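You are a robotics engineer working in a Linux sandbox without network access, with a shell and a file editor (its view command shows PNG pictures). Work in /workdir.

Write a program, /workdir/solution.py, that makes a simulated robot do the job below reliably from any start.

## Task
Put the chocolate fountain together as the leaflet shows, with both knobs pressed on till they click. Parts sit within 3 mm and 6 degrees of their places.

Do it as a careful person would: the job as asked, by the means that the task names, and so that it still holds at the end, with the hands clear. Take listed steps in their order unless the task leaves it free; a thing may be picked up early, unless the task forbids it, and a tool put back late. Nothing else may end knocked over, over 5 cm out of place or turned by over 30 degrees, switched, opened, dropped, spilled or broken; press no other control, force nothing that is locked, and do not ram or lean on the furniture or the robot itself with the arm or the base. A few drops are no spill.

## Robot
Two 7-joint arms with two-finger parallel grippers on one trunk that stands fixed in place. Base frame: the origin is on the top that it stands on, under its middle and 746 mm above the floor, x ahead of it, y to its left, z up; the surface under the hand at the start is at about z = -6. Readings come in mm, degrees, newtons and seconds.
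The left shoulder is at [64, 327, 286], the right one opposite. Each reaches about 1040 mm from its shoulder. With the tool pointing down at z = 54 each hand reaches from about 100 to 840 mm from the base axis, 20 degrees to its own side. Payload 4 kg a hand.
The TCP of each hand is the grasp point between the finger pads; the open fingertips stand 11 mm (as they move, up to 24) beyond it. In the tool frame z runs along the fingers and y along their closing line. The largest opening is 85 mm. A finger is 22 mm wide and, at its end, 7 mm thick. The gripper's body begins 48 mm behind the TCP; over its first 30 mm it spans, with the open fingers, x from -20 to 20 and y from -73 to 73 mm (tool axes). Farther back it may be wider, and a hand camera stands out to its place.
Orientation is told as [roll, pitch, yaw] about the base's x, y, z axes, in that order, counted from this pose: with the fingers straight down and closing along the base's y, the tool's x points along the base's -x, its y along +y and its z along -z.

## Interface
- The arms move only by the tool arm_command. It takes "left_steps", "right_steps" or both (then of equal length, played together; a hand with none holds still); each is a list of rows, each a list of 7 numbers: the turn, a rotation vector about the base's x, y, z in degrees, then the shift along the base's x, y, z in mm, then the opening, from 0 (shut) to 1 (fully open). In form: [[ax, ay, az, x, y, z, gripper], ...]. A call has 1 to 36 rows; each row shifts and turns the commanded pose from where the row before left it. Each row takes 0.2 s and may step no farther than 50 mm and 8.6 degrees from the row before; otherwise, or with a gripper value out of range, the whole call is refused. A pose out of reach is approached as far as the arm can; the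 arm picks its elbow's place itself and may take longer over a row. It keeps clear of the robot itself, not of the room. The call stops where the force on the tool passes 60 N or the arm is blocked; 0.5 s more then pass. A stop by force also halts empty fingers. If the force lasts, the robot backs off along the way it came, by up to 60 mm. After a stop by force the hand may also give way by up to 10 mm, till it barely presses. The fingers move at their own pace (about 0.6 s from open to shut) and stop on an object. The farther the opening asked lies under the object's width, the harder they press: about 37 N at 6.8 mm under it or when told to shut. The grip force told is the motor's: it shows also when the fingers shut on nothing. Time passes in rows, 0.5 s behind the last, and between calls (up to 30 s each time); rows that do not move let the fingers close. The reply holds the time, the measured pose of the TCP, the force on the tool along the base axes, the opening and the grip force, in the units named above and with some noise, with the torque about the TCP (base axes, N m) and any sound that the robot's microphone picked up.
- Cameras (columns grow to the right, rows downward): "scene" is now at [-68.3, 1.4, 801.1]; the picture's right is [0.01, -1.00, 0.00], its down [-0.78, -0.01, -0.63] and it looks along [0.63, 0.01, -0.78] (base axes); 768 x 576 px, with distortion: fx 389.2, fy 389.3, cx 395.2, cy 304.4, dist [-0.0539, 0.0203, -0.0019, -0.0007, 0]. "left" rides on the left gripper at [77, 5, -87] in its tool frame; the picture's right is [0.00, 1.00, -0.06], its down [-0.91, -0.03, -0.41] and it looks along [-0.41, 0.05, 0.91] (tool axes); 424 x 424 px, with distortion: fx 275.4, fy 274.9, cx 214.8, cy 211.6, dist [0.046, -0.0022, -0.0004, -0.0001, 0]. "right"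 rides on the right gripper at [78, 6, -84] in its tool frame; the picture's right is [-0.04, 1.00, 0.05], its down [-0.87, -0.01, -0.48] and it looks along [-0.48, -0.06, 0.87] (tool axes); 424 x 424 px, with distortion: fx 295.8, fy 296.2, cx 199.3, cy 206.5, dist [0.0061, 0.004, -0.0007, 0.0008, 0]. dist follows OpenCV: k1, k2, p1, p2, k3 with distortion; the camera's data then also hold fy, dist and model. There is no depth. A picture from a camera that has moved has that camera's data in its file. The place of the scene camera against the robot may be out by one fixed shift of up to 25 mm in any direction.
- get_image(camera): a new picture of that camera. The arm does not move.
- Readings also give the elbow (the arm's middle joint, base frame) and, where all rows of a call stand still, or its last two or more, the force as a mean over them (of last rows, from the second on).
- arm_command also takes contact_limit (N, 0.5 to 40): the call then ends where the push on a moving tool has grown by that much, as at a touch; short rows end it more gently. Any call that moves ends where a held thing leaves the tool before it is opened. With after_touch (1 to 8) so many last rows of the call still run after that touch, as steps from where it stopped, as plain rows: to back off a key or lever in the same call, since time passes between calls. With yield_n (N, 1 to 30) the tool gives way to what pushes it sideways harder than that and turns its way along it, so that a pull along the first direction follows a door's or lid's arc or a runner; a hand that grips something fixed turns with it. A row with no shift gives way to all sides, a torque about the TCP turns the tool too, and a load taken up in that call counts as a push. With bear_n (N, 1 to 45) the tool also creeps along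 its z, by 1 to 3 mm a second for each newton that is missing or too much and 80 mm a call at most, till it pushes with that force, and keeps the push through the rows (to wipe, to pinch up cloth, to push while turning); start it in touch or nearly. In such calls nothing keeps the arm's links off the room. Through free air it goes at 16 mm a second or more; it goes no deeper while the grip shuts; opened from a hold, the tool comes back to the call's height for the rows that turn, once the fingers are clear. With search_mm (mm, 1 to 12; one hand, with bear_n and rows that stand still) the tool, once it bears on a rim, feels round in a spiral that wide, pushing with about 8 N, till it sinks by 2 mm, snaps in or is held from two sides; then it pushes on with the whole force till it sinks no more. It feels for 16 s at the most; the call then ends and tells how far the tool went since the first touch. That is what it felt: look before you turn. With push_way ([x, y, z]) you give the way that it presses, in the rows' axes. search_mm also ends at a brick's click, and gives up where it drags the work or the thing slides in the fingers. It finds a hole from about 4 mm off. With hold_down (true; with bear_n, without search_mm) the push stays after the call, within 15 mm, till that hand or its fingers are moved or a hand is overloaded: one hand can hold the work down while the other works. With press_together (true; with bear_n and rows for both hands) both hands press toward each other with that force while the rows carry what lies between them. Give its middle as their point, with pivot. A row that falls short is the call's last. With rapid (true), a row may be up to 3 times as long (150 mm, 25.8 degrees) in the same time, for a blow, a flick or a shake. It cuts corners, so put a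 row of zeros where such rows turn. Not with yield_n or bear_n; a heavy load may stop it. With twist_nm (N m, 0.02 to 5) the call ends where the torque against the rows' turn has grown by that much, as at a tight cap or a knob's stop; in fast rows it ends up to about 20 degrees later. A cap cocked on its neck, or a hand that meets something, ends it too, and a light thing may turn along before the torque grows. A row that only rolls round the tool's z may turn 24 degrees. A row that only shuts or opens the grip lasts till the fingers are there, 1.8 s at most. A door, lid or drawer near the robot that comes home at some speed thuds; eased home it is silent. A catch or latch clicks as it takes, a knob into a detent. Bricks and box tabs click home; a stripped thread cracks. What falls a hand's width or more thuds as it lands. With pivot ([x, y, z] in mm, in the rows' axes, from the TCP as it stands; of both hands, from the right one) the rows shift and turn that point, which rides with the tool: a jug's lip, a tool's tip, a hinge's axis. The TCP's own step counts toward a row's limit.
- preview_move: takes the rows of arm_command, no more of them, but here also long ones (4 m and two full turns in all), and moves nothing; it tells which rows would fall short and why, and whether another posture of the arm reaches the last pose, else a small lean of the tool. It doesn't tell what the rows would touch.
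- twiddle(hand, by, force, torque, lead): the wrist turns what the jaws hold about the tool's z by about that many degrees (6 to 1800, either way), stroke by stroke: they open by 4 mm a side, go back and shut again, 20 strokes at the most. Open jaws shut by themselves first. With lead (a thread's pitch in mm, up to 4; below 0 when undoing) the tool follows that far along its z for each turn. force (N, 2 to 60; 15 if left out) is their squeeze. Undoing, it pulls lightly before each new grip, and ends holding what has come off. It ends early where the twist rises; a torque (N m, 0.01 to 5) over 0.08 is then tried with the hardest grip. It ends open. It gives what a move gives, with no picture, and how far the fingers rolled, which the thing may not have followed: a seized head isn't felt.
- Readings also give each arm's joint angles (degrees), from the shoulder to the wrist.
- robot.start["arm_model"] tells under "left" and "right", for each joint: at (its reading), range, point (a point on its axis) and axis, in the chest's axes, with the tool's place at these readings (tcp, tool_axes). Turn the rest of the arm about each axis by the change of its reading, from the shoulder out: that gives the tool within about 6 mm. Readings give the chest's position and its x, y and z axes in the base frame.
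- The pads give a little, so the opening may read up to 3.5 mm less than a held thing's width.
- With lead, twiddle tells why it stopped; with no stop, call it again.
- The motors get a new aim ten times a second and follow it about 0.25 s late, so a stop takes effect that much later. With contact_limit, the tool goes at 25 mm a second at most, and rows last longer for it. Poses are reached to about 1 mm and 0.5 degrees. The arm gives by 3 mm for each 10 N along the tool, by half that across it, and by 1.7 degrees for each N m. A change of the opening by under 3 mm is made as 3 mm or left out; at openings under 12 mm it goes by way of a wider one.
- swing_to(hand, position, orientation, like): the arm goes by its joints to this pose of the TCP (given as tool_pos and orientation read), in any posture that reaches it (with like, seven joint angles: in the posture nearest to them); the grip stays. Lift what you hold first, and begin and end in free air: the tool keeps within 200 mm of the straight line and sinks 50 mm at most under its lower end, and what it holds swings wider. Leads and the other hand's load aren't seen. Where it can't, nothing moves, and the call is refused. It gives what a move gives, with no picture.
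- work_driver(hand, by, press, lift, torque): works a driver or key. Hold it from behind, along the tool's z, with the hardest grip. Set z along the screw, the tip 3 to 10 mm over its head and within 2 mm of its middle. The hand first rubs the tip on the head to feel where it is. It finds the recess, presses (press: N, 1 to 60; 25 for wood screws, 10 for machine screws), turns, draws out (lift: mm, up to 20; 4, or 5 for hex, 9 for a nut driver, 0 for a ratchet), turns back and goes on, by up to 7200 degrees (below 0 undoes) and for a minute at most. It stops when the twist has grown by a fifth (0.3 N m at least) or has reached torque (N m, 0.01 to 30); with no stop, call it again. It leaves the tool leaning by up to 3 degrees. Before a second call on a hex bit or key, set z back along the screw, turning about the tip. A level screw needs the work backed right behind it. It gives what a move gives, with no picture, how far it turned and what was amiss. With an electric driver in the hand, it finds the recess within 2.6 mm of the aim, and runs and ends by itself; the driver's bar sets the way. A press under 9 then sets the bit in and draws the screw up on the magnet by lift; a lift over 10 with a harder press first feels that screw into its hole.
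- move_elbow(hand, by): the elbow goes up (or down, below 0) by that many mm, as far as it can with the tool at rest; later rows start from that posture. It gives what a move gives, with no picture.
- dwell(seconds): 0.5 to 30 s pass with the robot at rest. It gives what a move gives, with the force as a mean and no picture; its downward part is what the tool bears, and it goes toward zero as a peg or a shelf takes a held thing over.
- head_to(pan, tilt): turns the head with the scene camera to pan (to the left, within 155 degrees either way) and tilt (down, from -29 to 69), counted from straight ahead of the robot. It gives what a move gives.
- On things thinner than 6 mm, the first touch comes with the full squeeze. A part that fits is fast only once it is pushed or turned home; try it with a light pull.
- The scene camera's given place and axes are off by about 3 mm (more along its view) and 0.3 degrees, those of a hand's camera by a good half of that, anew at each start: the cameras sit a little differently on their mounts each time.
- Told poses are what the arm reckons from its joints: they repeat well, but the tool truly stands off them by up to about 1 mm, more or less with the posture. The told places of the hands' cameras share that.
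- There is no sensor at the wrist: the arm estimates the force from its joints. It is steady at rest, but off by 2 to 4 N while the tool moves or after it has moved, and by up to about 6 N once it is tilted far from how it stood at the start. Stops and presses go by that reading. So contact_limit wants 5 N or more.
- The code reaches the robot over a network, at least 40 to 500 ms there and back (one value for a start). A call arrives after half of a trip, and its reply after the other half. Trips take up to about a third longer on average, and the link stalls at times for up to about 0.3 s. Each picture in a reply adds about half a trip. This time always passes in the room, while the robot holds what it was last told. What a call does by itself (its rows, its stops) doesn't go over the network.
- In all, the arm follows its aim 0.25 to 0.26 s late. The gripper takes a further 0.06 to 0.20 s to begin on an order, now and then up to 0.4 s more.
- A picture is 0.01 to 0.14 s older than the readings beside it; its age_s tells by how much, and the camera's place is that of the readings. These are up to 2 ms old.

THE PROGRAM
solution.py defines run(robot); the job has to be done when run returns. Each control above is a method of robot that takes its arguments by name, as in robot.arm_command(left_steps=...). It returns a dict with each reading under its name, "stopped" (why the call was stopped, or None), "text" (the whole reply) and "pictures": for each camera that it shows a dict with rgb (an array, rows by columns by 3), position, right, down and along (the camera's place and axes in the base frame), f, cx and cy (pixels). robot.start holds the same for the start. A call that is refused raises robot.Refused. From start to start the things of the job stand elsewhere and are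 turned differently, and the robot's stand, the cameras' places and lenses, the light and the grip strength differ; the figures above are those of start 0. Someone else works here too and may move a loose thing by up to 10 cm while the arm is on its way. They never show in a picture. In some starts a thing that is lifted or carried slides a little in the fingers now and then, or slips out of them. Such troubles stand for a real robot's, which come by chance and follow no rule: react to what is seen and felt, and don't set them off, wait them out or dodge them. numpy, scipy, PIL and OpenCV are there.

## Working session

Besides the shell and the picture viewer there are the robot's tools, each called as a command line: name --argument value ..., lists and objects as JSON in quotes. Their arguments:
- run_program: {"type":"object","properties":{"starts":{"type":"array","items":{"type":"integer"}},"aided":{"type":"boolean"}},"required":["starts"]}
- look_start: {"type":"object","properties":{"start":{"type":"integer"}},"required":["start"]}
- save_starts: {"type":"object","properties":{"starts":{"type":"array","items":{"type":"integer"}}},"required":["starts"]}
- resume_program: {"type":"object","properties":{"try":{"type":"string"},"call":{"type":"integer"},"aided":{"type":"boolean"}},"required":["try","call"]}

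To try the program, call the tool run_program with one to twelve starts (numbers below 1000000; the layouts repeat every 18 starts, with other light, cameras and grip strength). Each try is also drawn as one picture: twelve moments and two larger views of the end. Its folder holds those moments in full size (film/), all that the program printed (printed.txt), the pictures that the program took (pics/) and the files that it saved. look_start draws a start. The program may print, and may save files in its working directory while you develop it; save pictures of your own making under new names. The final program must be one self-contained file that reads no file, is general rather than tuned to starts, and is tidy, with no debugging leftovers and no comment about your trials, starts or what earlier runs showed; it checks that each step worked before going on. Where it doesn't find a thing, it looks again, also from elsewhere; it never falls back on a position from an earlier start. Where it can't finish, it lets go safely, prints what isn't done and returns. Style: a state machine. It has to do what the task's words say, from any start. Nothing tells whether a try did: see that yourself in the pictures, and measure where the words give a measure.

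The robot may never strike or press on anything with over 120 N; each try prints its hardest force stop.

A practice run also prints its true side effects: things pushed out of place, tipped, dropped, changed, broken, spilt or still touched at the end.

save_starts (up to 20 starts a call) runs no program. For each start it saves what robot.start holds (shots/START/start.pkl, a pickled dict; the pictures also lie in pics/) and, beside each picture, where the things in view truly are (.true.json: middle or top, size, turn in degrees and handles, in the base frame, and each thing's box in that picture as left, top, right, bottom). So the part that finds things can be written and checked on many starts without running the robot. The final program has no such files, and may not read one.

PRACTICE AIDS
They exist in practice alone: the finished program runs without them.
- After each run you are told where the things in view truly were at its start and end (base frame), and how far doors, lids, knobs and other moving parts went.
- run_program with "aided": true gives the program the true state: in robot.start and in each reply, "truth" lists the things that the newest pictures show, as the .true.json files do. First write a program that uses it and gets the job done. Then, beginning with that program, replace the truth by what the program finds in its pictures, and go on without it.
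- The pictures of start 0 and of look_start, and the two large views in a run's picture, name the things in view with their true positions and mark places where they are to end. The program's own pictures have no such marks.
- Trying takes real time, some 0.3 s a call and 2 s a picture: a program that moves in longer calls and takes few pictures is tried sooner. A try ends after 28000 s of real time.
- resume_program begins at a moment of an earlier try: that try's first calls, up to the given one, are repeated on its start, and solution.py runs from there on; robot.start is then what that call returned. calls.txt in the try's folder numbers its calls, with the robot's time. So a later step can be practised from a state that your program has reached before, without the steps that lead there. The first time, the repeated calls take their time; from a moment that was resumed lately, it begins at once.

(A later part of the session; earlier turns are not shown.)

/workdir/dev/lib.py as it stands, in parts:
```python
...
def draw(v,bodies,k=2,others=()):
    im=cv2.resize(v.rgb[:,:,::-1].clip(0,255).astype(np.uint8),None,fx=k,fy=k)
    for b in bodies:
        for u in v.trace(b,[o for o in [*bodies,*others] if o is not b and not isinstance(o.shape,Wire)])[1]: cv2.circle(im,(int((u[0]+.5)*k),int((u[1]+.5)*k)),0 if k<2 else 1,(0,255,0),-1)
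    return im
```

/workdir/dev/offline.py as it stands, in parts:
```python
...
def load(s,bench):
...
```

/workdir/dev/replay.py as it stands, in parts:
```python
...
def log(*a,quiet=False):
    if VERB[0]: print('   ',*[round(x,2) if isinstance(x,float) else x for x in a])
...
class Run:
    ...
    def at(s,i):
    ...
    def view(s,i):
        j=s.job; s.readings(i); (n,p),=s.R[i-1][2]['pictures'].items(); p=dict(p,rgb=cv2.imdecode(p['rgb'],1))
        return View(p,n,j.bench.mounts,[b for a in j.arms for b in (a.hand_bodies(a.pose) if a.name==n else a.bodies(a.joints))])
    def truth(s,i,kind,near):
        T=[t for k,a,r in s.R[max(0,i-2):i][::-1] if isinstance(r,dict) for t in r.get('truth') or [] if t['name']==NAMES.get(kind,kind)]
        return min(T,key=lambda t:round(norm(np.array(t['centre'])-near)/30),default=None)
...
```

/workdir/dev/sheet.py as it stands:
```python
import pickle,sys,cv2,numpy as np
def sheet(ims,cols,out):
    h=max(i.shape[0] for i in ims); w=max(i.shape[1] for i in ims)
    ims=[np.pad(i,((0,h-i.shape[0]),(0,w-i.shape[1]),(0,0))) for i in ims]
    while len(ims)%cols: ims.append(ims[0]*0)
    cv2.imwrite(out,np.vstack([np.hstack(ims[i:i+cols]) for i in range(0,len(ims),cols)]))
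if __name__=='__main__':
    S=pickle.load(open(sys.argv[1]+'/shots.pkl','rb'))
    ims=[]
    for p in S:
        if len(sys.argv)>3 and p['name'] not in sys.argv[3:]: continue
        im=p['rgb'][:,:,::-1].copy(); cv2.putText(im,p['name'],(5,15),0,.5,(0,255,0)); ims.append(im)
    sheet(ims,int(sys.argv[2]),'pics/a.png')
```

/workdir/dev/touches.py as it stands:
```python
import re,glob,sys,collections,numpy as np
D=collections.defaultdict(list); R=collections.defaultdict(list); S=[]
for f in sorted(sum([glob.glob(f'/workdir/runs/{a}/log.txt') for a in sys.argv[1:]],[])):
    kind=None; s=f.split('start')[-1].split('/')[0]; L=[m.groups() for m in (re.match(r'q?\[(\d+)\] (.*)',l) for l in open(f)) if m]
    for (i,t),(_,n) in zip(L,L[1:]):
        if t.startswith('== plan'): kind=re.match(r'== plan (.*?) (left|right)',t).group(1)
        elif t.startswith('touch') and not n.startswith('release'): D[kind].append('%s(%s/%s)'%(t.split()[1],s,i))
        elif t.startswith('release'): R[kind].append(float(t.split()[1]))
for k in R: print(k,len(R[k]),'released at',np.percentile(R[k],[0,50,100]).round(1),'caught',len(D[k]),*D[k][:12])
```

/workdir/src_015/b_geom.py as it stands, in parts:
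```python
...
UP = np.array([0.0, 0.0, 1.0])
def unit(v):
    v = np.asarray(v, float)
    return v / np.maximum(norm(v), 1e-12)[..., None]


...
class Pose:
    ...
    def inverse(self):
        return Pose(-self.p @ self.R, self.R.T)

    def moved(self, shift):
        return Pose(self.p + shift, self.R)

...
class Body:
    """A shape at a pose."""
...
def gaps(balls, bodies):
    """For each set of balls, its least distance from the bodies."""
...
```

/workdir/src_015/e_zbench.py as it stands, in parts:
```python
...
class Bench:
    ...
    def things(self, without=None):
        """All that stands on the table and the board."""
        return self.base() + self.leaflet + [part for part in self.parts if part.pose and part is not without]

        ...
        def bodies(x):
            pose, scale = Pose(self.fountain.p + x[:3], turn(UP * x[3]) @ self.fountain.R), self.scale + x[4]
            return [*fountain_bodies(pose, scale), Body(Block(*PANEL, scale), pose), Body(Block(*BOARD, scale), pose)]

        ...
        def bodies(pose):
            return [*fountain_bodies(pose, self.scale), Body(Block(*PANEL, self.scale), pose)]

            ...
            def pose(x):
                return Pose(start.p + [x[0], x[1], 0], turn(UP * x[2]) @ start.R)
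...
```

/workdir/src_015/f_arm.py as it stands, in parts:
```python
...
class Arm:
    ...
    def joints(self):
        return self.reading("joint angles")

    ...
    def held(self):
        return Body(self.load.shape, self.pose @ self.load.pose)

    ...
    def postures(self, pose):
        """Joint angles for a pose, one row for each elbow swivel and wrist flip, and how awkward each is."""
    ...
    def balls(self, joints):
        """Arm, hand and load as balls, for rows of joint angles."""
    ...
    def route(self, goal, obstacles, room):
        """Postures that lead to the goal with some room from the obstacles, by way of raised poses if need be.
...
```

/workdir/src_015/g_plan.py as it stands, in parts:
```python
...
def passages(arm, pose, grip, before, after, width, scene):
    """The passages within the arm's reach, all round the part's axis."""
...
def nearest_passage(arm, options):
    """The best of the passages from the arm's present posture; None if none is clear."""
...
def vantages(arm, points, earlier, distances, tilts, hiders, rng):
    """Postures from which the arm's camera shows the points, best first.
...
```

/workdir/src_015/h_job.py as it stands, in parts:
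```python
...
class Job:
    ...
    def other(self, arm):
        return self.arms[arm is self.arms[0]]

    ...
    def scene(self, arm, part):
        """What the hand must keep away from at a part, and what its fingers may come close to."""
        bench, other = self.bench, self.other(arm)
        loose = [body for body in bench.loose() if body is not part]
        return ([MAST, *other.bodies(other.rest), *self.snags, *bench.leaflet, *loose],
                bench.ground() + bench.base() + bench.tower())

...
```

```bash
cd /workdir; cat dev/debug.py dev/replay.py dev/sum.sh dev/ed.py; ls dev
```

```text
import pickle,traceback,time
np.set_printoptions(precision=2,suppress=True,linewidth=170,legacy='1.25')
_L=[]; _REC=[]; _SNAP={}; _J=[]; _TR={}
def log(*a,quiet=False):
    _L.append(('q' if quiet else '')+'[%d] '%len(_REC)+' '.join('%.2f'%x if isinstance(x,float) else str(np.round(x,2)) if isinstance(x,tuple) else str(x) for x in a))
def _pp(p): return None if p is None else (p.p.copy(),p.R.copy())
def _snap():
    if not _J or not _J[0].bench.fountain: return
    j=_J[0]; b=j.bench
    _SNAP[len(_REC)]=dict(fountain=_pp(b.fountain),scale=b.scale,mounts={k:_pp(v) for k,v in b.mounts.items()},tints=dict(b.board_tints),
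        leaflet=[(x.shape.low,x.shape.high,_pp(x.pose)) for x in b.leaflet],parts=[(p.kind,_pp(p.pose),p.seated) for p in b.parts],
        load=j.arm.load and _pp(j.arm.load.pose),arm=j.arm.name,part=j.part and b.parts.index(j.part),todo=len(j.todo),state=_J[1],shift=j.shift.copy())
class _Rec:
    def __init__(s,r): s.r=r; s.Refused=r.Refused; s.start=r.start
    def __getattr__(s,k):
        def f(**a):
            try: rep=getattr(s.r,k)(**a)
            except s.Refused as e: _REC.append((k,a,str(e))); log('REFUSED',k,str(e)); raise
            _REC.append((k,a,rep))
            if k=='get_image': _snap()
            if rep.get('heard'): log('   HEARD',rep['heard'])
            if rep.get('stopped') and 'as much as was asked' not in rep['stopped']: log('   STOP',k,rep.get('stopped'))
            return rep
        return f
def _wrap(name):
    f=getattr(Job,name)
    def g(self):
        t=time.process_time(); _J[:]=[self,name]
        if self.link.readings['clock']>2200 or t>1200: raise RuntimeError('debug guard')
        try: r=f(self)
        except Setback as e: log('SETBACK in',name,str(e)); raise
        if name=='choose' and r==self.reach:
            p=self.plan; log('== plan',p.part.kind,p.arm.name,p.part.middle.round(),'tilt',round(angle_between(p.grip.axis,-UP)),'az',round(bearing((p.pick.pose@p.grip).R[:,1]))+90,'cost',float(p.pick.cost),float(p.cost),'cpu',time.process_time()-t,'clock',self.link.readings['clock'])
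        if name in('survey','search'): log(name.upper(),self.bench.fountain.p,float(self.bench.scale*100),'cpu',time.process_time()-t,'lost',[p.kind for p in self.bench.lost()])
        if name=='report': log('REPORT',[s.kind for s in self.todo],self.link.readings['clock'])
        return r
    g.__name__=name
    setattr(Job,name,g)
_seen=False
for _n in list(vars(Job)):
    _seen|=_n=='overview'
    if _seen and callable(vars(Job)[_n]) and vars(Job)[_n].__code__.co_argcount==1: _wrap(_n)
def run(robot):
    try: Job(_Rec(robot)).run()
    except Exception: log(traceback.format_exc()); print(_L[-1][-400:])
    open('log.txt','w').write('\n'.join(_L)+'\n')
    for k,a,r in _REC:
        for p in (r.get('pictures') or {}).values() if isinstance(r,dict) else (): p['rgb']=cv2.imencode('.png',np.asarray(p['rgb']))[1]
    pickle.dump((robot.start,_REC),open('rec.pkl','wb')); pickle.dump(_SNAP,open('snap.pkl','wb'))
exec(open('/workdir/dev/lib.py').read())
VERB=[False]
def log(*a,quiet=False):
    if VERB[0]: print('   ',*[round(x,2) if isinstance(x,float) else x for x in a])
NAMES={'tube':'tower tube','large tier':'large fountain tier','medium tier':'medium fountain tier','small tier':'small fountain tier','crown':'fountain crown'}
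P=lambda t: None if t is None else Pose(*t)
class Run:
    def __init__(s,name):
        s.name=name; s.start,s.R=pickle.load(open(f'/workdir/runs/{name}/rec.pkl','rb')); s.S=pickle.load(open(f'/workdir/runs/{name}/snap.pkl','rb'))
        s.job=Job(type('R',(),{'start':s.start})); s.shapes=None
    def readings(s,i):
        for k,a,r in s.R[max(0,i-6):i]:
            if isinstance(r,dict): s.job.link.readings.update(r)
    def at(s,i):
        j=s.job; b=j.bench; S=s.S[i]; s.readings(i)
        b.board=P(S["fountain"]); b.fountain,b.scale,b.board_tints=P(S['fountain']),S['scale'],S['tints']; b.mounts.update({k:P(v) for k,v in S['mounts'].items()})
        b.leaflet=[Body(Block(l,h),P(p)) for l,h,p in S['leaflet']]
        if S['parts']: s.shapes=s.shapes or part_shapes(b.scale)
        b.parts=[]
        for k,p,se in S['parts']:
            q=Part(k,s.shapes[k]); q.pose,q.seated=P(p),se; b.parts.append(q)
        j.arm=j.arms[S['arm']=='right']; j.part=None if S['part'] is None else b.parts[S['part']]; j.todo=STEPS[len(STEPS)-S['todo']:]; j.shift=S['shift']; j.unseen=[]
        for a in j.arms: a.load=None; a.aim=a.pose
        if S['load']: j.arm.load=Body(j.part.shape,P(S['load']))
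        return j
    def view(s,i):
        j=s.job; s.readings(i); (n,p),=s.R[i-1][2]['pictures'].items(); p=dict(p,rgb=cv2.imdecode(p['rgb'],1))
        return View(p,n,j.bench.mounts,[b for a in j.arms for b in (a.hand_bodies(a.pose) if a.name==n else a.bodies(a.joints))])
    def truth(s,i,kind,near):
        T=[t for k,a,r in s.R[max(0,i-2):i][::-1] if isinstance(r,dict) for t in r.get('truth') or [] if t['name']==NAMES.get(kind,kind)]
        return min(T,key=lambda t:round(norm(np.array(t['centre'])-near)/30),default=None)
    def pics(s,*states): return [i for i,S in s.S.items() if S['state'] in states]
#!/bin/bash
cd /workdir; python3 dev/events.py "$1*" | grep -v 'SLIDE seal' | awk '/^0/{h=$0;next}{print substr(h,10),$0}' | cut -c1-190
for d in runs/$1*; do echo "--- ${d#*start}: $(grep -v '^q' $d/log.txt | grep 'SETB\|SEARCH\|STOP\|REF\|REPORT\|SURVEY.*lost \[.*[a-z]\|Error\|feel' | grep -v 'it sank and' | sed 's/SETBACK in //; s/SEARCH.*lost/SEARCH/; s/REFUSED swing_to.*/REF/' | cut -c1-130 | tr '\n' ';')"; done
python3 dev/touches.py "$1*"
def sub(f,a,b):
    f='/workdir/src/'+{'a':'a_head','b':'b_geom','c':'c_model','d':'d_view','e':'e_find','z':'e_zbench','f':'f_arm','g':'g_plan','h':'h_job'}[f]+'.py'
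    s=open(f).read()
    if isinstance(a,tuple):
        assert s.count(a[0])==1,(f,a[0],s.count(a[0])); i=s.index(a[0]); k=s.index(a[1],i+1); s=s[:i]+b+s[k:]
    else:
        assert s.count(a)==1,(f,a,s.count(a)); s=s.replace(a,b)
    open(f,'w').write(s)
collect.py
debug.py
ed.py
events.py
exp.py
kin0.py
lib.py
marks.py
mini.py
offline.py
prof.py
rec.py
rect.py
replay.py
sheet.py
sum.sh
touches.py
```

```bash
cd /workdir; grep -h 'held 1' runs/01[345]*/log.txt | cut -c1-150; echo; grep -c 'held 2' runs/015*/log.txt; grep -l 'held 1' runs/01[345]*/log.txt; grep -v '^q' runs/015_start66/log.txt | sed -n 1,50p | cut -c1-190; cat dev/lib.py
```

```text
[397] held 1 [0.34 0.35 0.34 0.35 0.32] [ 0.97  2.49 -0.53] [-0.09  4.53 -0.01]
[400] held 1 [0.42 0.42 0.38 0.41 0.38] [-0.37 -0.49 -0.67] [ 0.18  0.22 -0.02]
[404] held 1 [0.43 0.43 0.43 0.43 0.38] [ 0.28 -0.24  0.41] [-0.05  0.14  0.  ]
[408] held 1 [0.43 0.43 0.43 0.42 0.4 ] [-0.11  0.12 -0.02] [-0.    0.26  0.  ]
[412] held 1 [0.42 0.42 0.43 0.4  0.42] [-0.26 -0.01 -0.04] [ 0.01 -0.11 -0.  ]
[415] held 1 [0.43 0.43 0.43 0.43 0.34] [ 0.41 -0.09 -0.48] [ 0.08  0.93 -0.01]
[419] held 1 [0.43 0.42 0.43 0.38 0.42] [0.37 0.35 0.01] [ 0.08  0.03 -0.01]
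[422] held 1 [0.43 0.43 0.43 0.43 0.4 ] [-0.19 -0.07 -0.15] [-0.04 -0.16  0.  ]
[429] held 1 [0.45 0.39 0.45 0.39 0.44] [-0.14  0.2  -0.33] [-0.09  2.27  0.01]
[434] held 1 [0.44 0.44 0.45 0.44 0.43] [ 0.19 -0.21  0.29] [ 0.13  1.43 -0.02]
[437] held 1 [0.47 0.48 0.47 0.46 0.47] [ 0.56  0.01 -1.61] [ 0.25  0.59 -0.04]
[441] held 1 [0.49 0.49 0.49 0.49 0.45] [ 0.06 -0.26  1.02] [ 0.23 -0.44 -0.04]
[444] held 1 [0.47 0.47 0.46 0.46 0.47] [-0.25  0.61 -0.5 ] [ 0.14  0.55 -0.02]
[448] held 1 [0.47 0.47 0.47 0.46 0.46] [ 0.17 -0.37  0.08] [ 0.05  0.11 -0.01]
[452] held 1 [0.47 0.47 0.47 0.47 0.47] [ 0.15 -0.32  0.54] [ 0.13 -0.18 -0.03]
[455] held 1 [0.47 0.47 0.47 0.47 0.46] [-0.48  0.46 -0.2 ] [-0.03 -3.13 -0.04]
[459] held 1 [0.46 0.46 0.46 0.46 0.45] [ 0.36 -0.23  0.27] [0.15 3.09 0.03]
[509] held 1 [0.42 0.42 0.39 0.4  0.39] [0.93 1.35 0.08] [ 0.15  2.58 -0.01]
[512] held 1 [0.44 0.42 0.41 0.37 0.42] [-0.26  0.2  -0.85] [-0.04  0.14  0.  ]
[494] held 1 [0.39 0.33 0.39 0.3  0.29] [-0.35  0.31 -0.21] [-0.27  1.41 -0.  ]
[497] held 1 [0.41 0.41 0.41 0.41 0.39] [ 0.4  -0.14  0.15] [ 0.05  2.9  -0.02]
[529] held 1 [0.4  0.38 0.4  0.4  0.35] [-0.05  0.56  0.19] [-0.21  3.39 -0.01]
[532] held 1 [0.4  0.4  0.4  0.39 0.39] [ 0.14 -0.11  0.47] [-0.08 -0.    0.01]
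[402] held 1 [0.51 0.51 0.49 0.52 0.39] [ 0.44  0.31 -1.09] [-0.02  5.22  0.01]
[405] held 1 [0.54 0.51 0.46 0.49 0.51] [ 0.23 -0.27 -0.15] [-0.34  0.54  0.03]
[409] held 1 [0.53 0.53 0.5  0.49 0.53] [-0.25  0.14 -0.32] [-0.33  0.08  0.03]
[412] held 1 [0.54 0.54 0.5  0.51 0.54] [-0.14 -0.04 -0.32] [-0.13 -0.    0.01]
[416] held 1 [0.54 0.53 0.51 0.47 0.37] [ 0.34 -0.11  0.07] [-0.12 -0.02  0.01]
[419] held 1 [0.53 0.51 0.47 0.53 0.46] [0.36 0.16 0.06] [-0.06  0.15  0.  ]
[423] held 1 [0.53 0.53 0.5  0.5  0.53] [ 0.02 -0.1  -0.08] [-0.1   0.08  0.01]
[426] held 1 [0.55 0.55 0.55 0.51 0.55] [ 0.01 -0.51 -0.05] [-0.01 -0.2   0.  ]
[430] held 1 [0.54 0.54 0.51 0.51 0.51] [-0.12  0.51 -0.07] [-0.17 -0.01  0.02]
[433] held 1 [0.54 0.54 0.5  0.5  0.54] [ 0.02 -0.18 -0.08] [-0.05  0.05  0.  ]
[437] held 1 [0.54 0.54 0.5  0.5  0.5 ] [-0.03 -0.04 -0.05] [ 0.02  0.11 -0.  ]
[440] held 1 [0.54 0.54 0.5  0.53 0.5 ] [ 0.09 -0.13  0.03] [-0.08  0.05  0.01]
[334] held 1 [0.54 0.54 0.53 0.54 0.41] [ 1.53 -1.29 -0.56] [ 0.05 -0.38  0.05]
[220] held 1 [0.54 0.65 0.62 0.5  0.58] [ 1.19 -0.53 -1.02] [-0.05 -0.25 -0.07]
[497] held 1 [0.45 0.45 0.43 0.44 0.43] [ 0.16 -0.37 -0.6 ] [-0.13 -0.07  0.  ]
[500] held 1 [0.42 0.42 0.41 0.41 0.41] [ 0.12  0.09 -0.63] [ 0.03 -0.25  0.  ]
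[504] held 1 [0.44 0.44 0.43 0.41 0.43] [0.74 0.26 0.11] [-0.1   0.03 -0.  ]
[508] held 1 [0.45 0.45 0.44 0.45 0.44] [ 0.23  0.06 -0.23] [-0.02 -0.   -0.  ]
[511] held 1 [0.44 0.44 0.43 0.43 0.42] [ 0.22 -0.11 -0.19] [-0.01  0.11 -0.  ]
[515] held 1 [0.44 0.44 0.44 0.44 0.44] [ 0.3   0.18 -0.03] [-0.02  0.17 -0.  ]
[518] held 1 [0.44 0.44 0.42 0.43 0.42] [-0.48 -0.04 -0.68] [-0.1   0.05 -0.  ]
[522] held 1 [0.46 0.46 0.44 0.45 0.45] [ 0.28 -0.09  0.13] [ 0.06 -0.25  0.  ]
[525] held 1 [0.44 0.44 0.43 0.43 0.43] [ 0.11 -0.42 -0.07] [-0.05 -0.04  0.  ]
[529] held 1 [0.45 0.45 0.44 0.44 0.44] [0.17 0.36 0.03] [-0.04  0.09 -0.  ]
[532] held 1 [0.45 0.45 0.44 0.43 0.45] [-0.45  0.21 -0.48] [-0.03  0.27 -0.  ]
[584] held 1 [0.4  0.4  0.4  0.37 0.39] [ 0.29 -0.91 -0.42] [ 0.17  0.56 -0.  ]
[587] held 1 [0.43 0.42 0.43 0.42 0.4 ] [ 0.22 -0.01 -0.6 ] [-0.24 -0.28  0.  ]
[94] held 1 [0.38 0.32 0.4  0.3  0.25] [-0.51 -0.05  1.76] [ 0.05  0.5  -0.  ]
[97] held 1 [0.42 0.3  0.34 0.42 0.3 ] [-0.17  0.37 -0.12] [-0.1  -0.07  0.  ]
[611] held 1 [-0.    0.23  0.25  0.24  0.24] [12.17  0.17 10.44] [ -0.2  -22.95   0.04]
[613] held 1 [-0.    0.19  0.23  0.17  0.21] [12.38 -0.19 12.02] [ -0.06 -21.34   0.04]
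[615] held 1 [-0.    0.26  0.2   0.22  0.23] [14.92 -0.27  8.3 ] [ -0.03 -13.66   0.02]
[636] held 1 [-0.   -0.   -0.02 -0.03 -0.02] [-11.3    0.    -5.29] [-0.03  0.03 -0.  ]
[675] held 1 [-0.   -0.02 -0.02 -0.03 -0.01] [-0.28  0.06 -0.12] [ 0.02  0.13 -0.  ]
[408] held 1 [0.65 0.65 0.65 0.47 0.66] [ 0.45 -0.83 -1.6 ] [ 0.13 -0.06  0.  ]
[463] held 1 [0.38 0.35 0.39 0.37 0.39] [ 0.14  0.89 -0.  ] [-0.1   4.13  0.01]
[466] held 1 [0.37 0.37 0.36 0.32 0.23] [-0.16 -0.28  0.21] [ 0.16  0.05 -0.01]
[500] held 1 [0.36 0.36 0.32 0.35 0.37] [ 1.19 -0.37 -1.86] [-0.73  3.03 -0.01]
[503] held 1 [0.42 0.42 0.42 0.4  0.41] [ 0.14  0.45 -0.11] [-0.54  0.08  0.03]
[538] held 1 [-0.    0.51 -0.   -0.   -0.  ] [-0.78 -0.26  0.72] [ 0.23 -0.84  0.06]
[541] held 1 [-0.   -0.    0.35  0.39  0.46] [-0.86  0.2   0.53] [-0.11 -0.25 -0.03]
[580] held 1 [0.37 0.37 0.33 0.39 0.34] [-0.02  0.08 -0.59] [-0.07  4.58  0.01]
[583] held 1 [0.39 0.36 0.4  0.39 0.39] [ 0.14  0.12 -0.3 ] [ 0.01  0.8  -0.  ]
[398] held 1 [0.41 0.41 0.41 0.41 0.37] [ 0.31 -0.76 -0.47] [-0.31  0.76  0.  ]
[401] held 1 [0.42 0.35 0.42 0.34 0.42] [ 0.16 -0.64 -0.49] [-0.23  0.54  0.  ]
[436] held 1 [ 0.38  0.37  0.38  0.37 -0.01] [ 0.41  0.31 -0.32] [-0.5   0.33  0.  ]
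[439] held 1 [-0.   -0.02 -0.   -0.   -0.01] [ 0.   -0.48 -0.55] [-0.26  0.4  -0.  ]
[443] held 1 [0.4  0.39 0.4  0.39 0.3 ] [-0.1  -0.37 -0.72] [ 0.28  1.4  -0.02]
[446] held 1 [0.4  0.39 0.4  0.38 0.36] [ 0.31  0.03 -0.14] [-0.11  0.53  0.  ]
[450] held 1 [0.39 0.38 0.34 0.37 0.38] [ 0.1  -0.06 -0.3 ] [-0.26  0.36  0.01]
[454] held 1 [0.39 0.39 0.39 0.39 0.38] [ 0.15 -0.31 -0.17] [-0.22  0.35  0.01]
[458] held 1 [0.4  0.39 0.4  0.38 0.36] [ 0.23  0.33 -0.09] [-0.3   0.72  0.  ]
[462] held 1 [0.41 0.41 0.4  0.41 0.39] [ 0.11 -0.15  0.01] [ 0.02 -0.38  0.01]
[403] held 1 [0.61 0.61 0.61 0.52 0.61] [-0.09  0.91 -0.03] [-0.09 -0.26 -0.  ]
[406] held 1 [0.6  0.6  0.6  0.58 0.58] [-0.04 -0.23  0.11] [0.06 0.14 0.  ]
[446] held 1 [0.46 0.46 0.46 0.46 0.46] [ 0.54  0.52 -0.12] [0.24 0.79 0.  ]
[449] held 1 [0.43 0.43 0.39 0.38 0.43] [ 0.56 -0.43 -1.63] [-0.06  0.29  0.  ]
[453] held 1 [0.45 0.45 0.44 0.43 0.45] [ 0.02  0.04 -0.09] [0.03 3.81 0.02]
[457] held 1 [0.46 0.44 0.46 0.44 0.46] [-0.16 -0.16  0.14] [-0.    0.64  0.  ]
[461] held 1 [0.48 0.45 0.48 0.45 0.45] [-0.08 -0.22  0.03] [-0.14  0.33  0.02]
[464] held 1 [0.45 0.43 0.43 0.41 0.45] [-0.14  0.3   0.14] [-0.38 -0.31  0.04]
[468] held 1 [0.48 0.48 0.45 0.44 0.44] [ 0.06 -0.14  0.2 ] [-0.03 -0.03  0.  ]
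[471] held 1 [0.44 0.43 0.44 0.43 0.42] [-0.04 -0.25  0.08] [-0.28 -0.06  0.03]
[478] held 1 [0.43 0.41 0.41 0.43 0.39] [-0.22 -0.02 -0.12] [-0.15  0.13  0.01]
[483] held 1 [0.48 0.45 0.48 0.45 0.48] [ 0.27  0.4  -0.02] [ 0.08  0.8  -0.02]
[486] held 1 [0.45 0.43 0.45 0.45 0.42] [ 0.06 -0.24 -0.04] [ 0.35 -0.09 -0.04]
[595] held 1 [0.43 0.43 0.43 0.43 0.39] [ 1.77  0.31 -2.11] [-0.31  1.31  0.  ]
[598] held 1 [0.44 0.44 0.44 0.41 0.4 ] [-0.12 -0.06  0.43] [-0.17 -0.97  0.01]
[602] held 1 [0.45 0.43 0.43 0.42 0.41] [-0.39  0.07 -0.15] [-0.2   0.26 -0.  ]
[606] held 1 [0.45 0.45 0.45 0.44 0.42] [-0.08  0.09  0.39] [ 0.05 -0.42  0.  ]
[610] held 1 [0.43 0.43 0.42 0.42 0.4 ] [-0.02 -0.34 -0.07] [-0.19  0.66 -0.01]
[614] held 1 [0.43 0.42 0.4  0.41 0.4 ] [-0.21  0.2  -0.2 ] [-0.04  0.21 -0.  ]
[618] held 1 [0.45 0.45 0.45 0.41 0.39] [ 0.34 -0.08  0.23] [-0.2  -0.13  0.01]
[623] held 1 [0.47 0.45 0.44 0.46 0.41] [-0.12 -0.05 -0.23] [ 0.46  0.75 -0.02]
[626] held 1 [0.46 0.46 0.45 0.44 0.43] [0.18 0.34 0.02] [ 0.24 -0.06 -0.01]
[630] held 1 [0.46 0.44 0.42 0.44 0.46] [-0.19  0.04 -0.  ] [ 0.05  0.61 -0.01]
[634] held 1 [0.46 0.44 0.45 0.45 0.44] [-0.41  0.   -0.21] [ 0.14  0.9  -0.01]
[638] held 1 [0.47 0.45 0.47 0.47 0.47] [ 0.17 -0.03  0.09] [ 0.16  1.53 -0.01]
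[642] held 1 [0.47 0.46 0.47 0.45 0.44] [0.09 0.28 0.05] [ 0.18  0.76 -0.02]
[645] held 1 [0.46 0.46 0.47 0.46 0.45] [-0.11 -0.25  0.27] [ 0.17 -4.71 -0.03]
[455] held 1 [0.4  0.4  0.43 0.39 0.43] [ 0.77  0.48 -1.02] [ 0.02  4.98 -0.01]
[458] held 1 [0.45 0.45 0.44 0.41 0.4 ] [-0.17 -0.48 -0.18] [-0.04  0.19  0.  ]
[462] held 1 [0.45 0.45 0.44 0.45 0.36] [-0.   -0.04 -0.02] [-0.11  0.    0.01]
[466] held 1 [0.45 0.44 0.45 0.4  0.36] [0.18 0.05 0.17] [-0.23  0.56  0.02]
[470] held 1 [0.46 0.46 0.4  0.45 0.41] [-0.46  0.12 -0.45] [-0.08 -0.02  0.01]
[109] held 1 [0.36 0.32 0.37 0.28 0.36] [ 1.3  -0.22 -0.1 ] [0.18 0.2  0.05]
[112] held 1 [0.37 0.37 0.27 0.36 0.36] [-0.22 -0.52  0.61] [-0.21  0.26 -0.05]
[101] held 1 [0.37 0.34 0.25 0.32 0.25] [-0.43 -0.48  0.33] [-0.45  0.07 -0.12]
[104] held 1 [0.38 0.34 0.3  0.27 0.22] [0.03 0.11 0.42] [-0.19  0.09 -0.05]
[439] held 1 [0.46 0.41 0.41 0.41 0.42] [ 0.13 -0.78  0.7 ] [0.11 0.57 0.  ]
[442] held 1 [0.46 0.41 0.4  0.4  0.43] [-0.26  0.5  -0.12] [0.01 0.67 0.  ]
[473] held 1 [0.43 0.38 0.36 0.36 0.32] [-0.03 -0.85  0.26] [-0.24  0.74  0.  ]
[476] held 1 [0.42 0.37 0.38 0.34 0.36] [ 0.05 -0.08  0.02] [-0.31  0.36  0.  ]
[101] held 1 [0.29 0.19 0.24 0.25 0.21] [-1.14  0.13 -0.04] [-0.03  0.03  0.  ]
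[104] held 1 [0.3  0.22 0.21 0.17 0.11] [0.37 0.35 0.78] [-0.05  0.21  0.  ]
[393] held 1 [0.46 0.41 0.39 0.4  0.38] [ 0.14 -0.06 -0.06] [0.01 0.09 0.  ]
[396] held 1 [0.46 0.41 0.4  0.41 0.4 ] [-0.08 -0.05 -0.14] [ 0.01 -0.03 -0.  ]
[396] held 1 [0.45 0.4  0.4  0.4  0.38] [0.26 0.58 0.2 ] [0.13 1.71 0.  ]
[399] held 1 [0.45 0.39 0.39 0.34 0.34] [-0.32 -0.38 -0.28] [-0.07  0.53  0.  ]
[430] held 1 [0.42 0.33 0.36 0.36 0.32] [0.06 0.78 0.19] [0.2  1.42 0.04]
[433] held 1 [0.45 0.38 0.4  0.38 0.36] [-0.39 -0.38  0.06] [0.01 1.06 0.01]
[109] held 1 [0.38 0.28 0.33 0.25 0.22] [-0.08  0.3   0.27] [0.14 0.33 0.04]
[112] held 1 [0.37 0.43 0.22 0.23 0.35] [-21.23  -0.33  -9.88] [  0.42 -20.75   0.06]
[115] held 1 [0.54 0.39 0.18 0.24 0.28] [-1.44 -0.23 -0.96] [-0.17 -0.73 -0.13]
[440] held 1 [0.43 0.38 0.37 0.38 0.34] [ 0.03  0.54 -0.06] [-0.02  1.65  0.  ]
[443] held 1 [0.42 0.35 0.38 0.36 0.32] [-0.5   0.22 -0.31] [-0.02  0.14  0.  ]
[477] held 1 [0.43 0.38 0.37 0.36 0.28] [ 0.04 -0.71  0.22] [-0.22  1.15 -0.04]
[480] held 1 [0.4  0.31 0.27 0.35 0.27] [-0.27  0.93 -0.48] [-0.16  0.43 -0.03]
[370] held 1 [0.54 0.51 0.33 0.47 0.48] [ 0.24 -0.18 -0.23] [-0.06 -0.5  -0.  ]
[373] held 1 [0.52 0.48 0.48 0.3  0.46] [-0.03  0.32 -0.36] [0.08 0.61 0.  ]
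[396] held 1 [0.51 0.45 0.46 0.45 0.45] [ 0.18  0.27 -0.05] [ 0.16  0.68 -0.  ]
[399] held 1 [0.5  0.45 0.45 0.45 0.45] [ 0.1  -0.1  -0.16] [0.   0.28 0.  ]
[432] held 1 [0.46 0.41 0.4  0.39 0.41] [-0.37 -0.43 -0.07] [-0.1   0.91  0.  ]
[435] held 1 [0.45 0.38 0.4  0.37 0.4 ] [-0.07  0.19  0.14] [ 0.13  0.12 -0.  ]
[102] held 1 [0.35 0.33 0.24 0.28 0.2 ] [-0.73 -0.74  0.28] [-0.08  0.18 -0.02]
[105] held 1 [0.35 0.2  0.33 0.26 0.21] [-0.17  0.19  0.52] [-0.07  0.24 -0.02]
[353] held 1 [0.58 0.55 0.53 0.55 0.53] [ 0.11 -0.63 -0.45] [-0.03 -0.55 -0.01]
[356] held 1 [0.58 0.36 0.36 0.53 0.25] [ 0.26 -0.14 -0.15] [-0.14  0.02 -0.04]
[381] held 1 [0.37 0.34 0.32 0.34 0.32] [ 0.45  0.55 -0.05] [-0.18  1.27  0.  ]
[384] held 1 [0.37 0.28 0.32 0.33 0.28] [-0.23 -0.63 -0.16] [-0.18  0.42  0.  ]
[474] held 1 [0.49 0.44 0.44 0.43 0.43] [0.25 0.01 0.57] [-0.07  1.36 -0.02]
[477] held 1 [0.46 0.4  0.41 0.39 0.36] [-0.35  0.58  0.01] [0.15 1.04 0.05]
[335] held 1 [0.56 0.49 0.49 0.46 0.47] [-0.46  0.03 -0.46] [ 0.16 -0.1   0.  ]
[338] held 1 [0.58 0.47 0.44 0.5  0.53] [ 0.74 -0.03  0.53] [ 0.    0.01 -0.  ]
[440] held 1 [0.48 0.43 0.41 0.42 0.39] [0.11 0.   0.32] [-0.03  0.75 -0.  ]
[443] held 1 [0.46 0.41 0.4  0.39 0.38] [-0.03 -0.07  0.02] [-0.03 -0.    0.  ]

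runs/015_start58/log.txt:17
runs/015_start59/log.txt:19
runs/015_start60/log.txt:19
runs/015_start66/log.txt:20
runs/015_start67/log.txt:16
runs/015_start68/log.txt:23
runs/015_start69/log.txt:17
runs/015_start70/log.txt:21
runs/015_start71/log.txt:19
runs/015_start72/log.txt:23
runs/013_start55/log.txt
runs/013_start56/log.txt
runs/013_start57/log.txt
runs/013_start58/log.txt
runs/013_start59/log.txt
runs/013_start60/log.txt
runs/013_start61/log.txt
runs/013_start62/log.txt
runs/013_start63/log.txt
runs/013_start64/log.txt
runs/013_start65/log.txt
runs/013_start66/log.txt
runs/015_start58/log.txt
runs/015_start59/log.txt
runs/015_start60/log.txt
runs/015_start66/log.txt
runs/015_start67/log.txt
runs/015_start69/log.txt
runs/015_start70/log.txt
runs/015_start71/log.txt
[55] SURVEY [589.26 -60.86   8.7 ] 94.19 cpu 64.35 lost []
[55] == plan seal ring left [519. 320.  12.] tilt 0 az 0 cost 0.16 1.15 cpu 0.27 clock 135.10
[57] look 0.75 [-0.31  0.35  0.01] 0.00
[60] look 0.74 [-0.32  0.07  0.  ] 0.00
[62] look 0.71 [-0.17 -0.04  0.  ] 0.00
[64] grasp 43.33 33.10 0.1
[65] carry [589.26 -60.86  65.21] 0.23
[74] held ring 1.00 1.25
[78] held ring 1.00 -0.75
[86] release 2.20 [-1.5  0.3  4. ]
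[91] over seal ring 2 [0.72 0.72 0.23] [-1.35 -1.35  0.37] 0.79
[91] == plan auger left [542. 190.  83.] tilt 15 az -19 cost 0.20 1.43 cpu 0.22 clock 227.20
[98] look 0.47 [ 0.32 -0.32  0.01] 0.00
[101] look 0.48 [-0.67  0.28 -0.  ] 0.00
[103] look 0.42 [ 0.3  -0.19 -0.  ] 0.00
[105] grasp 19.40 19.60 36.1
[106] carry [589.26 -60.86  80.29] 0.22
[109] held 1 [0.38 0.28 0.33 0.25 0.22] [-0.08  0.3   0.27] [0.14 0.33 0.04]
[112] held 1 [0.37 0.43 0.22 0.23 0.35] [-21.23  -0.33  -9.88] [  0.42 -20.75   0.06]
[115] held 1 [0.54 0.39 0.18 0.24 0.28] [-1.44 -0.23 -0.96] [-0.17 -0.73 -0.13]
[120] release -8.23 [-1.1 -1.9  0.7]
[124] over auger 1 [ 0.07  0.07  0.07  0.06  0.01 -0.   -0.   -0.04  0.07  0.07  0.07  0.06] [-1.56  5.04  0.13] 3.07
[124] SETBACK in verify the auger does not sit in its place
[142] over auger 6 [ 0.07  0.07  0.08  0.07 -0.   -0.   -0.01 -0.   -0.   -0.    0.   -0.01] [ 0.17  0.3  -0.22] 0.59
[142] SEARCH [589.26 -60.86   8.7 ] 94.19 cpu 54.60 lost []
[142] == plan auger right [546. -76.  89.] tilt 60 az 135 cost 0.38 4.71 cpu 2.72 clock 331.10
[144] look 0.39 [-0.15  0.24 -0.6 ] 0.41
[147] look 0.42 [-0.61  0.35 -0.58] 1.05
[149] look 0.43 [-0.22  0.06  0.02] 0.41
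[151] grasp 19.40 19.60 36.4
[152] carry [589.26 -60.86  80.29] 0.49
[159] held 2 [0.31 0.3  0.24 0.23 0.2 ] [-0.84  0.35  0.4 ] [-0.27  0.25 -0.47]
[163] held 2 [0.32 0.24 0.2  0.32 0.17] [13.44  0.47 -6.86] [ 0.01 -0.53  0.03]
[167] held 2 [0.29 0.22 0.27 0.22 0.21] [ 0.16 -0.53 -0.11] [0.04 0.13 0.06]
[171] touch 6.84 3 [ 0.3 -0.2  2.7]
[171] release 6.84 [ 0.3 -0.2  2.7]
[176] over auger 2 [0.43 0.27 0.29 0.43 0.43 0.29 0.27 0.42 0.26 0.15 0.14 0.26] [-0.02  0.38 -0.47] 0.12
[176] == plan tube left [661. 291.  38.] tilt 60 az -80 cost 0.42 3.71 cpu 4.74 clock 420.50
[179] look 0.60 [-0.09 -0.07  0.01] 0.00
[182] look 0.55 [-0.07 -0.04  0.  ] 0.00
[184] look 0.52 [0.07 0.15 0.  ] 0.00
[186] grasp 28.63 29.20 38.3
[187] carry [589.26 -60.86  71.81] 0.60
[193] held 2 [0.48 0.46 0.46 0.45 0.42] [-0.16  0.24  0.18] [-0.02  0.14 -0.03]
[197] held 2 [0.5  0.48 0.48 0.48 0.48] [ 0.97 -0.35 -0.18] [-0.05  0.32 -0.08]
[203] held 2 [0.42 0.39 0.39 0.35 0.38] [-0.64  0.49  0.1 ] [ 0.   -0.3   0.01]
[208] touch -0.14 -8 [-1.7 -0.7  2.7]
[208] release -0.14 [-1.7 -0.7  2.7]
[213] over tube 2 [0.41 0.41 0.19] [ 0.37 -0.47 -0.29] 0.70
[213] == plan large tier right [ 537. -228.   27.] tilt 52 az 110 cost 0.33 3.69 cpu 1.35 clock 499.70
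import pickle,sys,glob,json,time,os
os.environ['OPENBLAS_NUM_THREADS']='1'
sys.path.insert(0,'/workdir/dev')
from sheet import sheet
for f in sorted(glob.glob('/workdir/src/*.py')): exec(compile(open(f).read(),f,'exec'))
np.set_printoptions(precision=2,suppress=True,linewidth=170)
def draw(v,bodies,k=2,others=()):
    im=cv2.resize(v.rgb[:,:,::-1].clip(0,255).astype(np.uint8),None,fx=k,fy=k)
    for b in bodies:
        for u in v.trace(b,[o for o in [*bodies,*others] if o is not b and not isinstance(o.shape,Wire)])[1]: cv2.circle(im,(int((u[0]+.5)*k),int((u[1]+.5)*k)),0 if k<2 else 1,(0,255,0),-1)
    return im
```

```bash
cd /workdir; cat > /tmp/t1.py <<'E'
exec(open('/workdir/dev/replay.py').read())
r=Run('015_start66')
ims=[]
for a,b in ((158,159),(162,163),(166,167)):
    j=r.at(b); vs=[r.view(a),r.view(b)]
    vs[0].shift=j.shift
    body=Body(j.part.shape,j.arm.pose.moved(j.shift)@j.arm.load.pose)
    t=r.truth(b,'auger',body.middle); print(b,body.middle,t and t['centre'])
    ims+=[draw(v,[body],2) for v in vs]
cv2.imwrite('/workdir/pics/a.png',cv2.resize(np.vstack([np.hstack(ims[0::2]),np.hstack(ims[1::2])]),None,fx=.7,fy=.7,interpolation=cv2.INTER_AREA))
E
python3 /tmp/t1.py
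```

```text
159 [588.89 -60.89 183.55] [589.0, -62.0, 191.0]
163 [589.12 -60.67 174.41] [590.0, -61.0, 183.0]
167 [589.72 -60.67 174.56] [589.0, -62.0, 168.0]
```

View /workdir/pics/a.png

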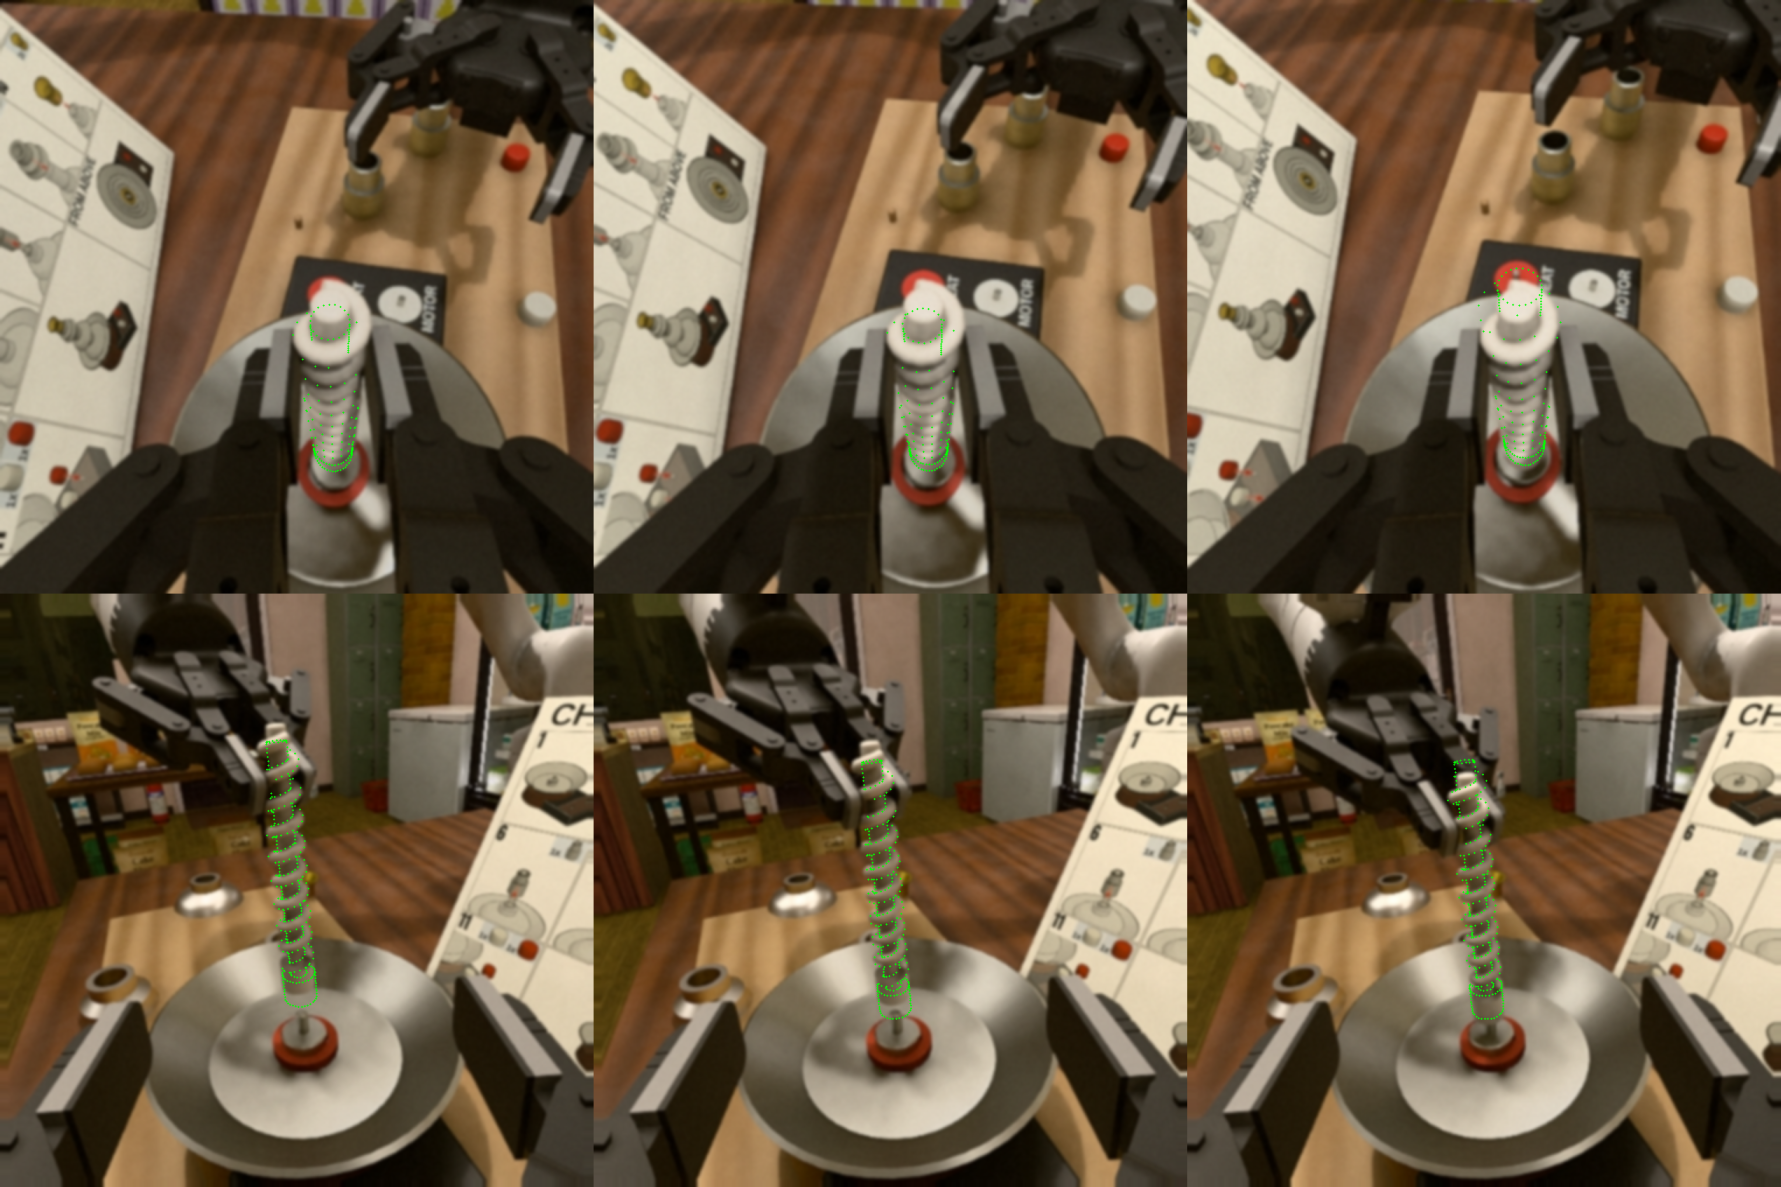

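```bash
cd /workdir; cat > /tmp/t2.py <<'E'
exec(open('/workdir/dev/replay.py').read())
import re as _re
from multiprocessing import Pool
def one(name):
    r=Run(name); out=[]; seen=set()
    for l in open(f'/workdir/runs/{name}/log.txt'):
        m=_re.match(r'\[(\d+)\] held 1',l)
        if not m: continue
        i=int(m[1]); j=r.at(i)
        if len(j.todo) in seen: continue
        seen.add(len(j.todo))
        arm,part=j.arm,j.part; idle=j.other(arm); j.target=j.seat
        w=arm.width
        j.place=nearest_passage(arm, passages(arm, j.target.pose, arm.load.pose.inverse(), lambda _: j.target.rise * UP, backward, w, j.scene(arm, part)))
        shape,(pose,rise,_)=part.shape,j.target
        skin = shape.skin(12)
        points = np.concatenate([arm.held.pose(skin), pose(skin)])
        work = [body for joints in j.place.postures[[0, 2, 3]] for body in arm.bodies(joints)]
        j.unseen = [Body(shape.filled, pose.moved(UP * height)) for height in np.linspace(0, rise, 5)]
        own = [(True, unit((arm.pose @ arm.camera).p - arm.held.middle))] * 2
        obstacles, hiders = [*j.obstacles(idle), *work], [*j.bench.things(), *work]
        res=[]
        for dist in ((220,290),(290,400)):
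            V=vantages(idle, points, own, dist, (15,88), hiders, j.rng)
            free=[p for p in V if gaps(idle.balls(p[None]), obstacles)[0] > 18]
            t=time.process_time()
            ok=''.join('1' if idle.route(p,obstacles,28) else '0' for p in free[:12])
            res.append((len(V),len(free),ok,round(time.process_time()-t)))
        out.append(f'{name[9:]} {i} {part.kind} {arm.name} y={j.bench.fountain.p[1]:.0f} restgap {gaps(idle.balls(idle.joints[None]), obstacles)[0]:.0f} {res}')
    return out
with Pool(4) as p:
    for o in p.map(one,[os.path.basename(d) for d in sorted(glob.glob('/workdir/runs/015*'))]):
        for l in o: print(l)
E
nproc; time python3 /tmp/t2.py
```

```text
2
58 101 auger left y=-24 restgap 54 [(170, 94, '000000110111', 10), (157, 106, '010110111111', 4)]
58 439 heat knob left y=-24 restgap 55 [(81, 8, '00110111', 8), (74, 14, '011000111111', 10)]
58 473 motor knob left y=-24 restgap 55 [(94, 2, '01', 1), (88, 26, '111111111111', 0)]
59 101 auger left y=23 restgap 54 [(152, 66, '111111010011', 7), (150, 86, '111011111111', 2)]
59 393 heat knob left y=23 restgap 55 [(68, 0, '', 0), (54, 9, '111111111', 0)]
60 396 heat knob left y=-20 restgap 55 [(85, 0, '', 0), (55, 13, '111111111111', 0)]
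60 430 motor knob left y=-20 restgap 55 [(59, 0, '', 0), (59, 14, '111111111111', 0)]
66 109 auger left y=-61 restgap 54 [(132, 58, '000001101010', 8), (117, 76, '101101010111', 5)]
66 440 heat knob left y=-61 restgap 55 [(69, 0, '', 0), (63, 11, '11111111111', 1)]
66 477 motor knob left y=-61 restgap 55 [(66, 4, '0100', 5), (58, 16, '111111111011', 4)]
67 370 crown right y=-54 restgap 54 [(126, 72, '000000010000', 21), (125, 92, '011001001011', 15)]
67 396 heat knob left y=-54 restgap 55 [(75, 0, '', 0), (83, 21, '111111111111', 1)]
67 432 motor knob left y=-54 restgap 55 [(78, 4, '0101', 4), (79, 18, '001111011110', 8)]
69 102 auger left y=-48 restgap 54 [(135, 65, '000000010011', 10), (117, 70, '110111000111', 5)]
69 353 crown right y=-48 restgap 54 [(79, 32, '000000011011', 8), (89, 54, '110111111111', 1)]
69 381 heat knob left y=-48 restgap 54 [(72, 0, '', 0), (61, 16, '111111111111', 1)]
70 474 motor knob left y=-108 restgap 55 [(79, 13, '000000000000', 14), (62, 19, '011111111101', 3)]
71 335 small tier right y=-120 restgap 55 [(187, 103, '000100010011', 17), (174, 125, '111110111101', 6)]
71 440 motor knob left y=-120 restgap 54 [(74, 2, '01', 3), (63, 25, '111111111110', 1)]
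real	1m55.340s
user	3m35.381s
sys	0m1.312s
```

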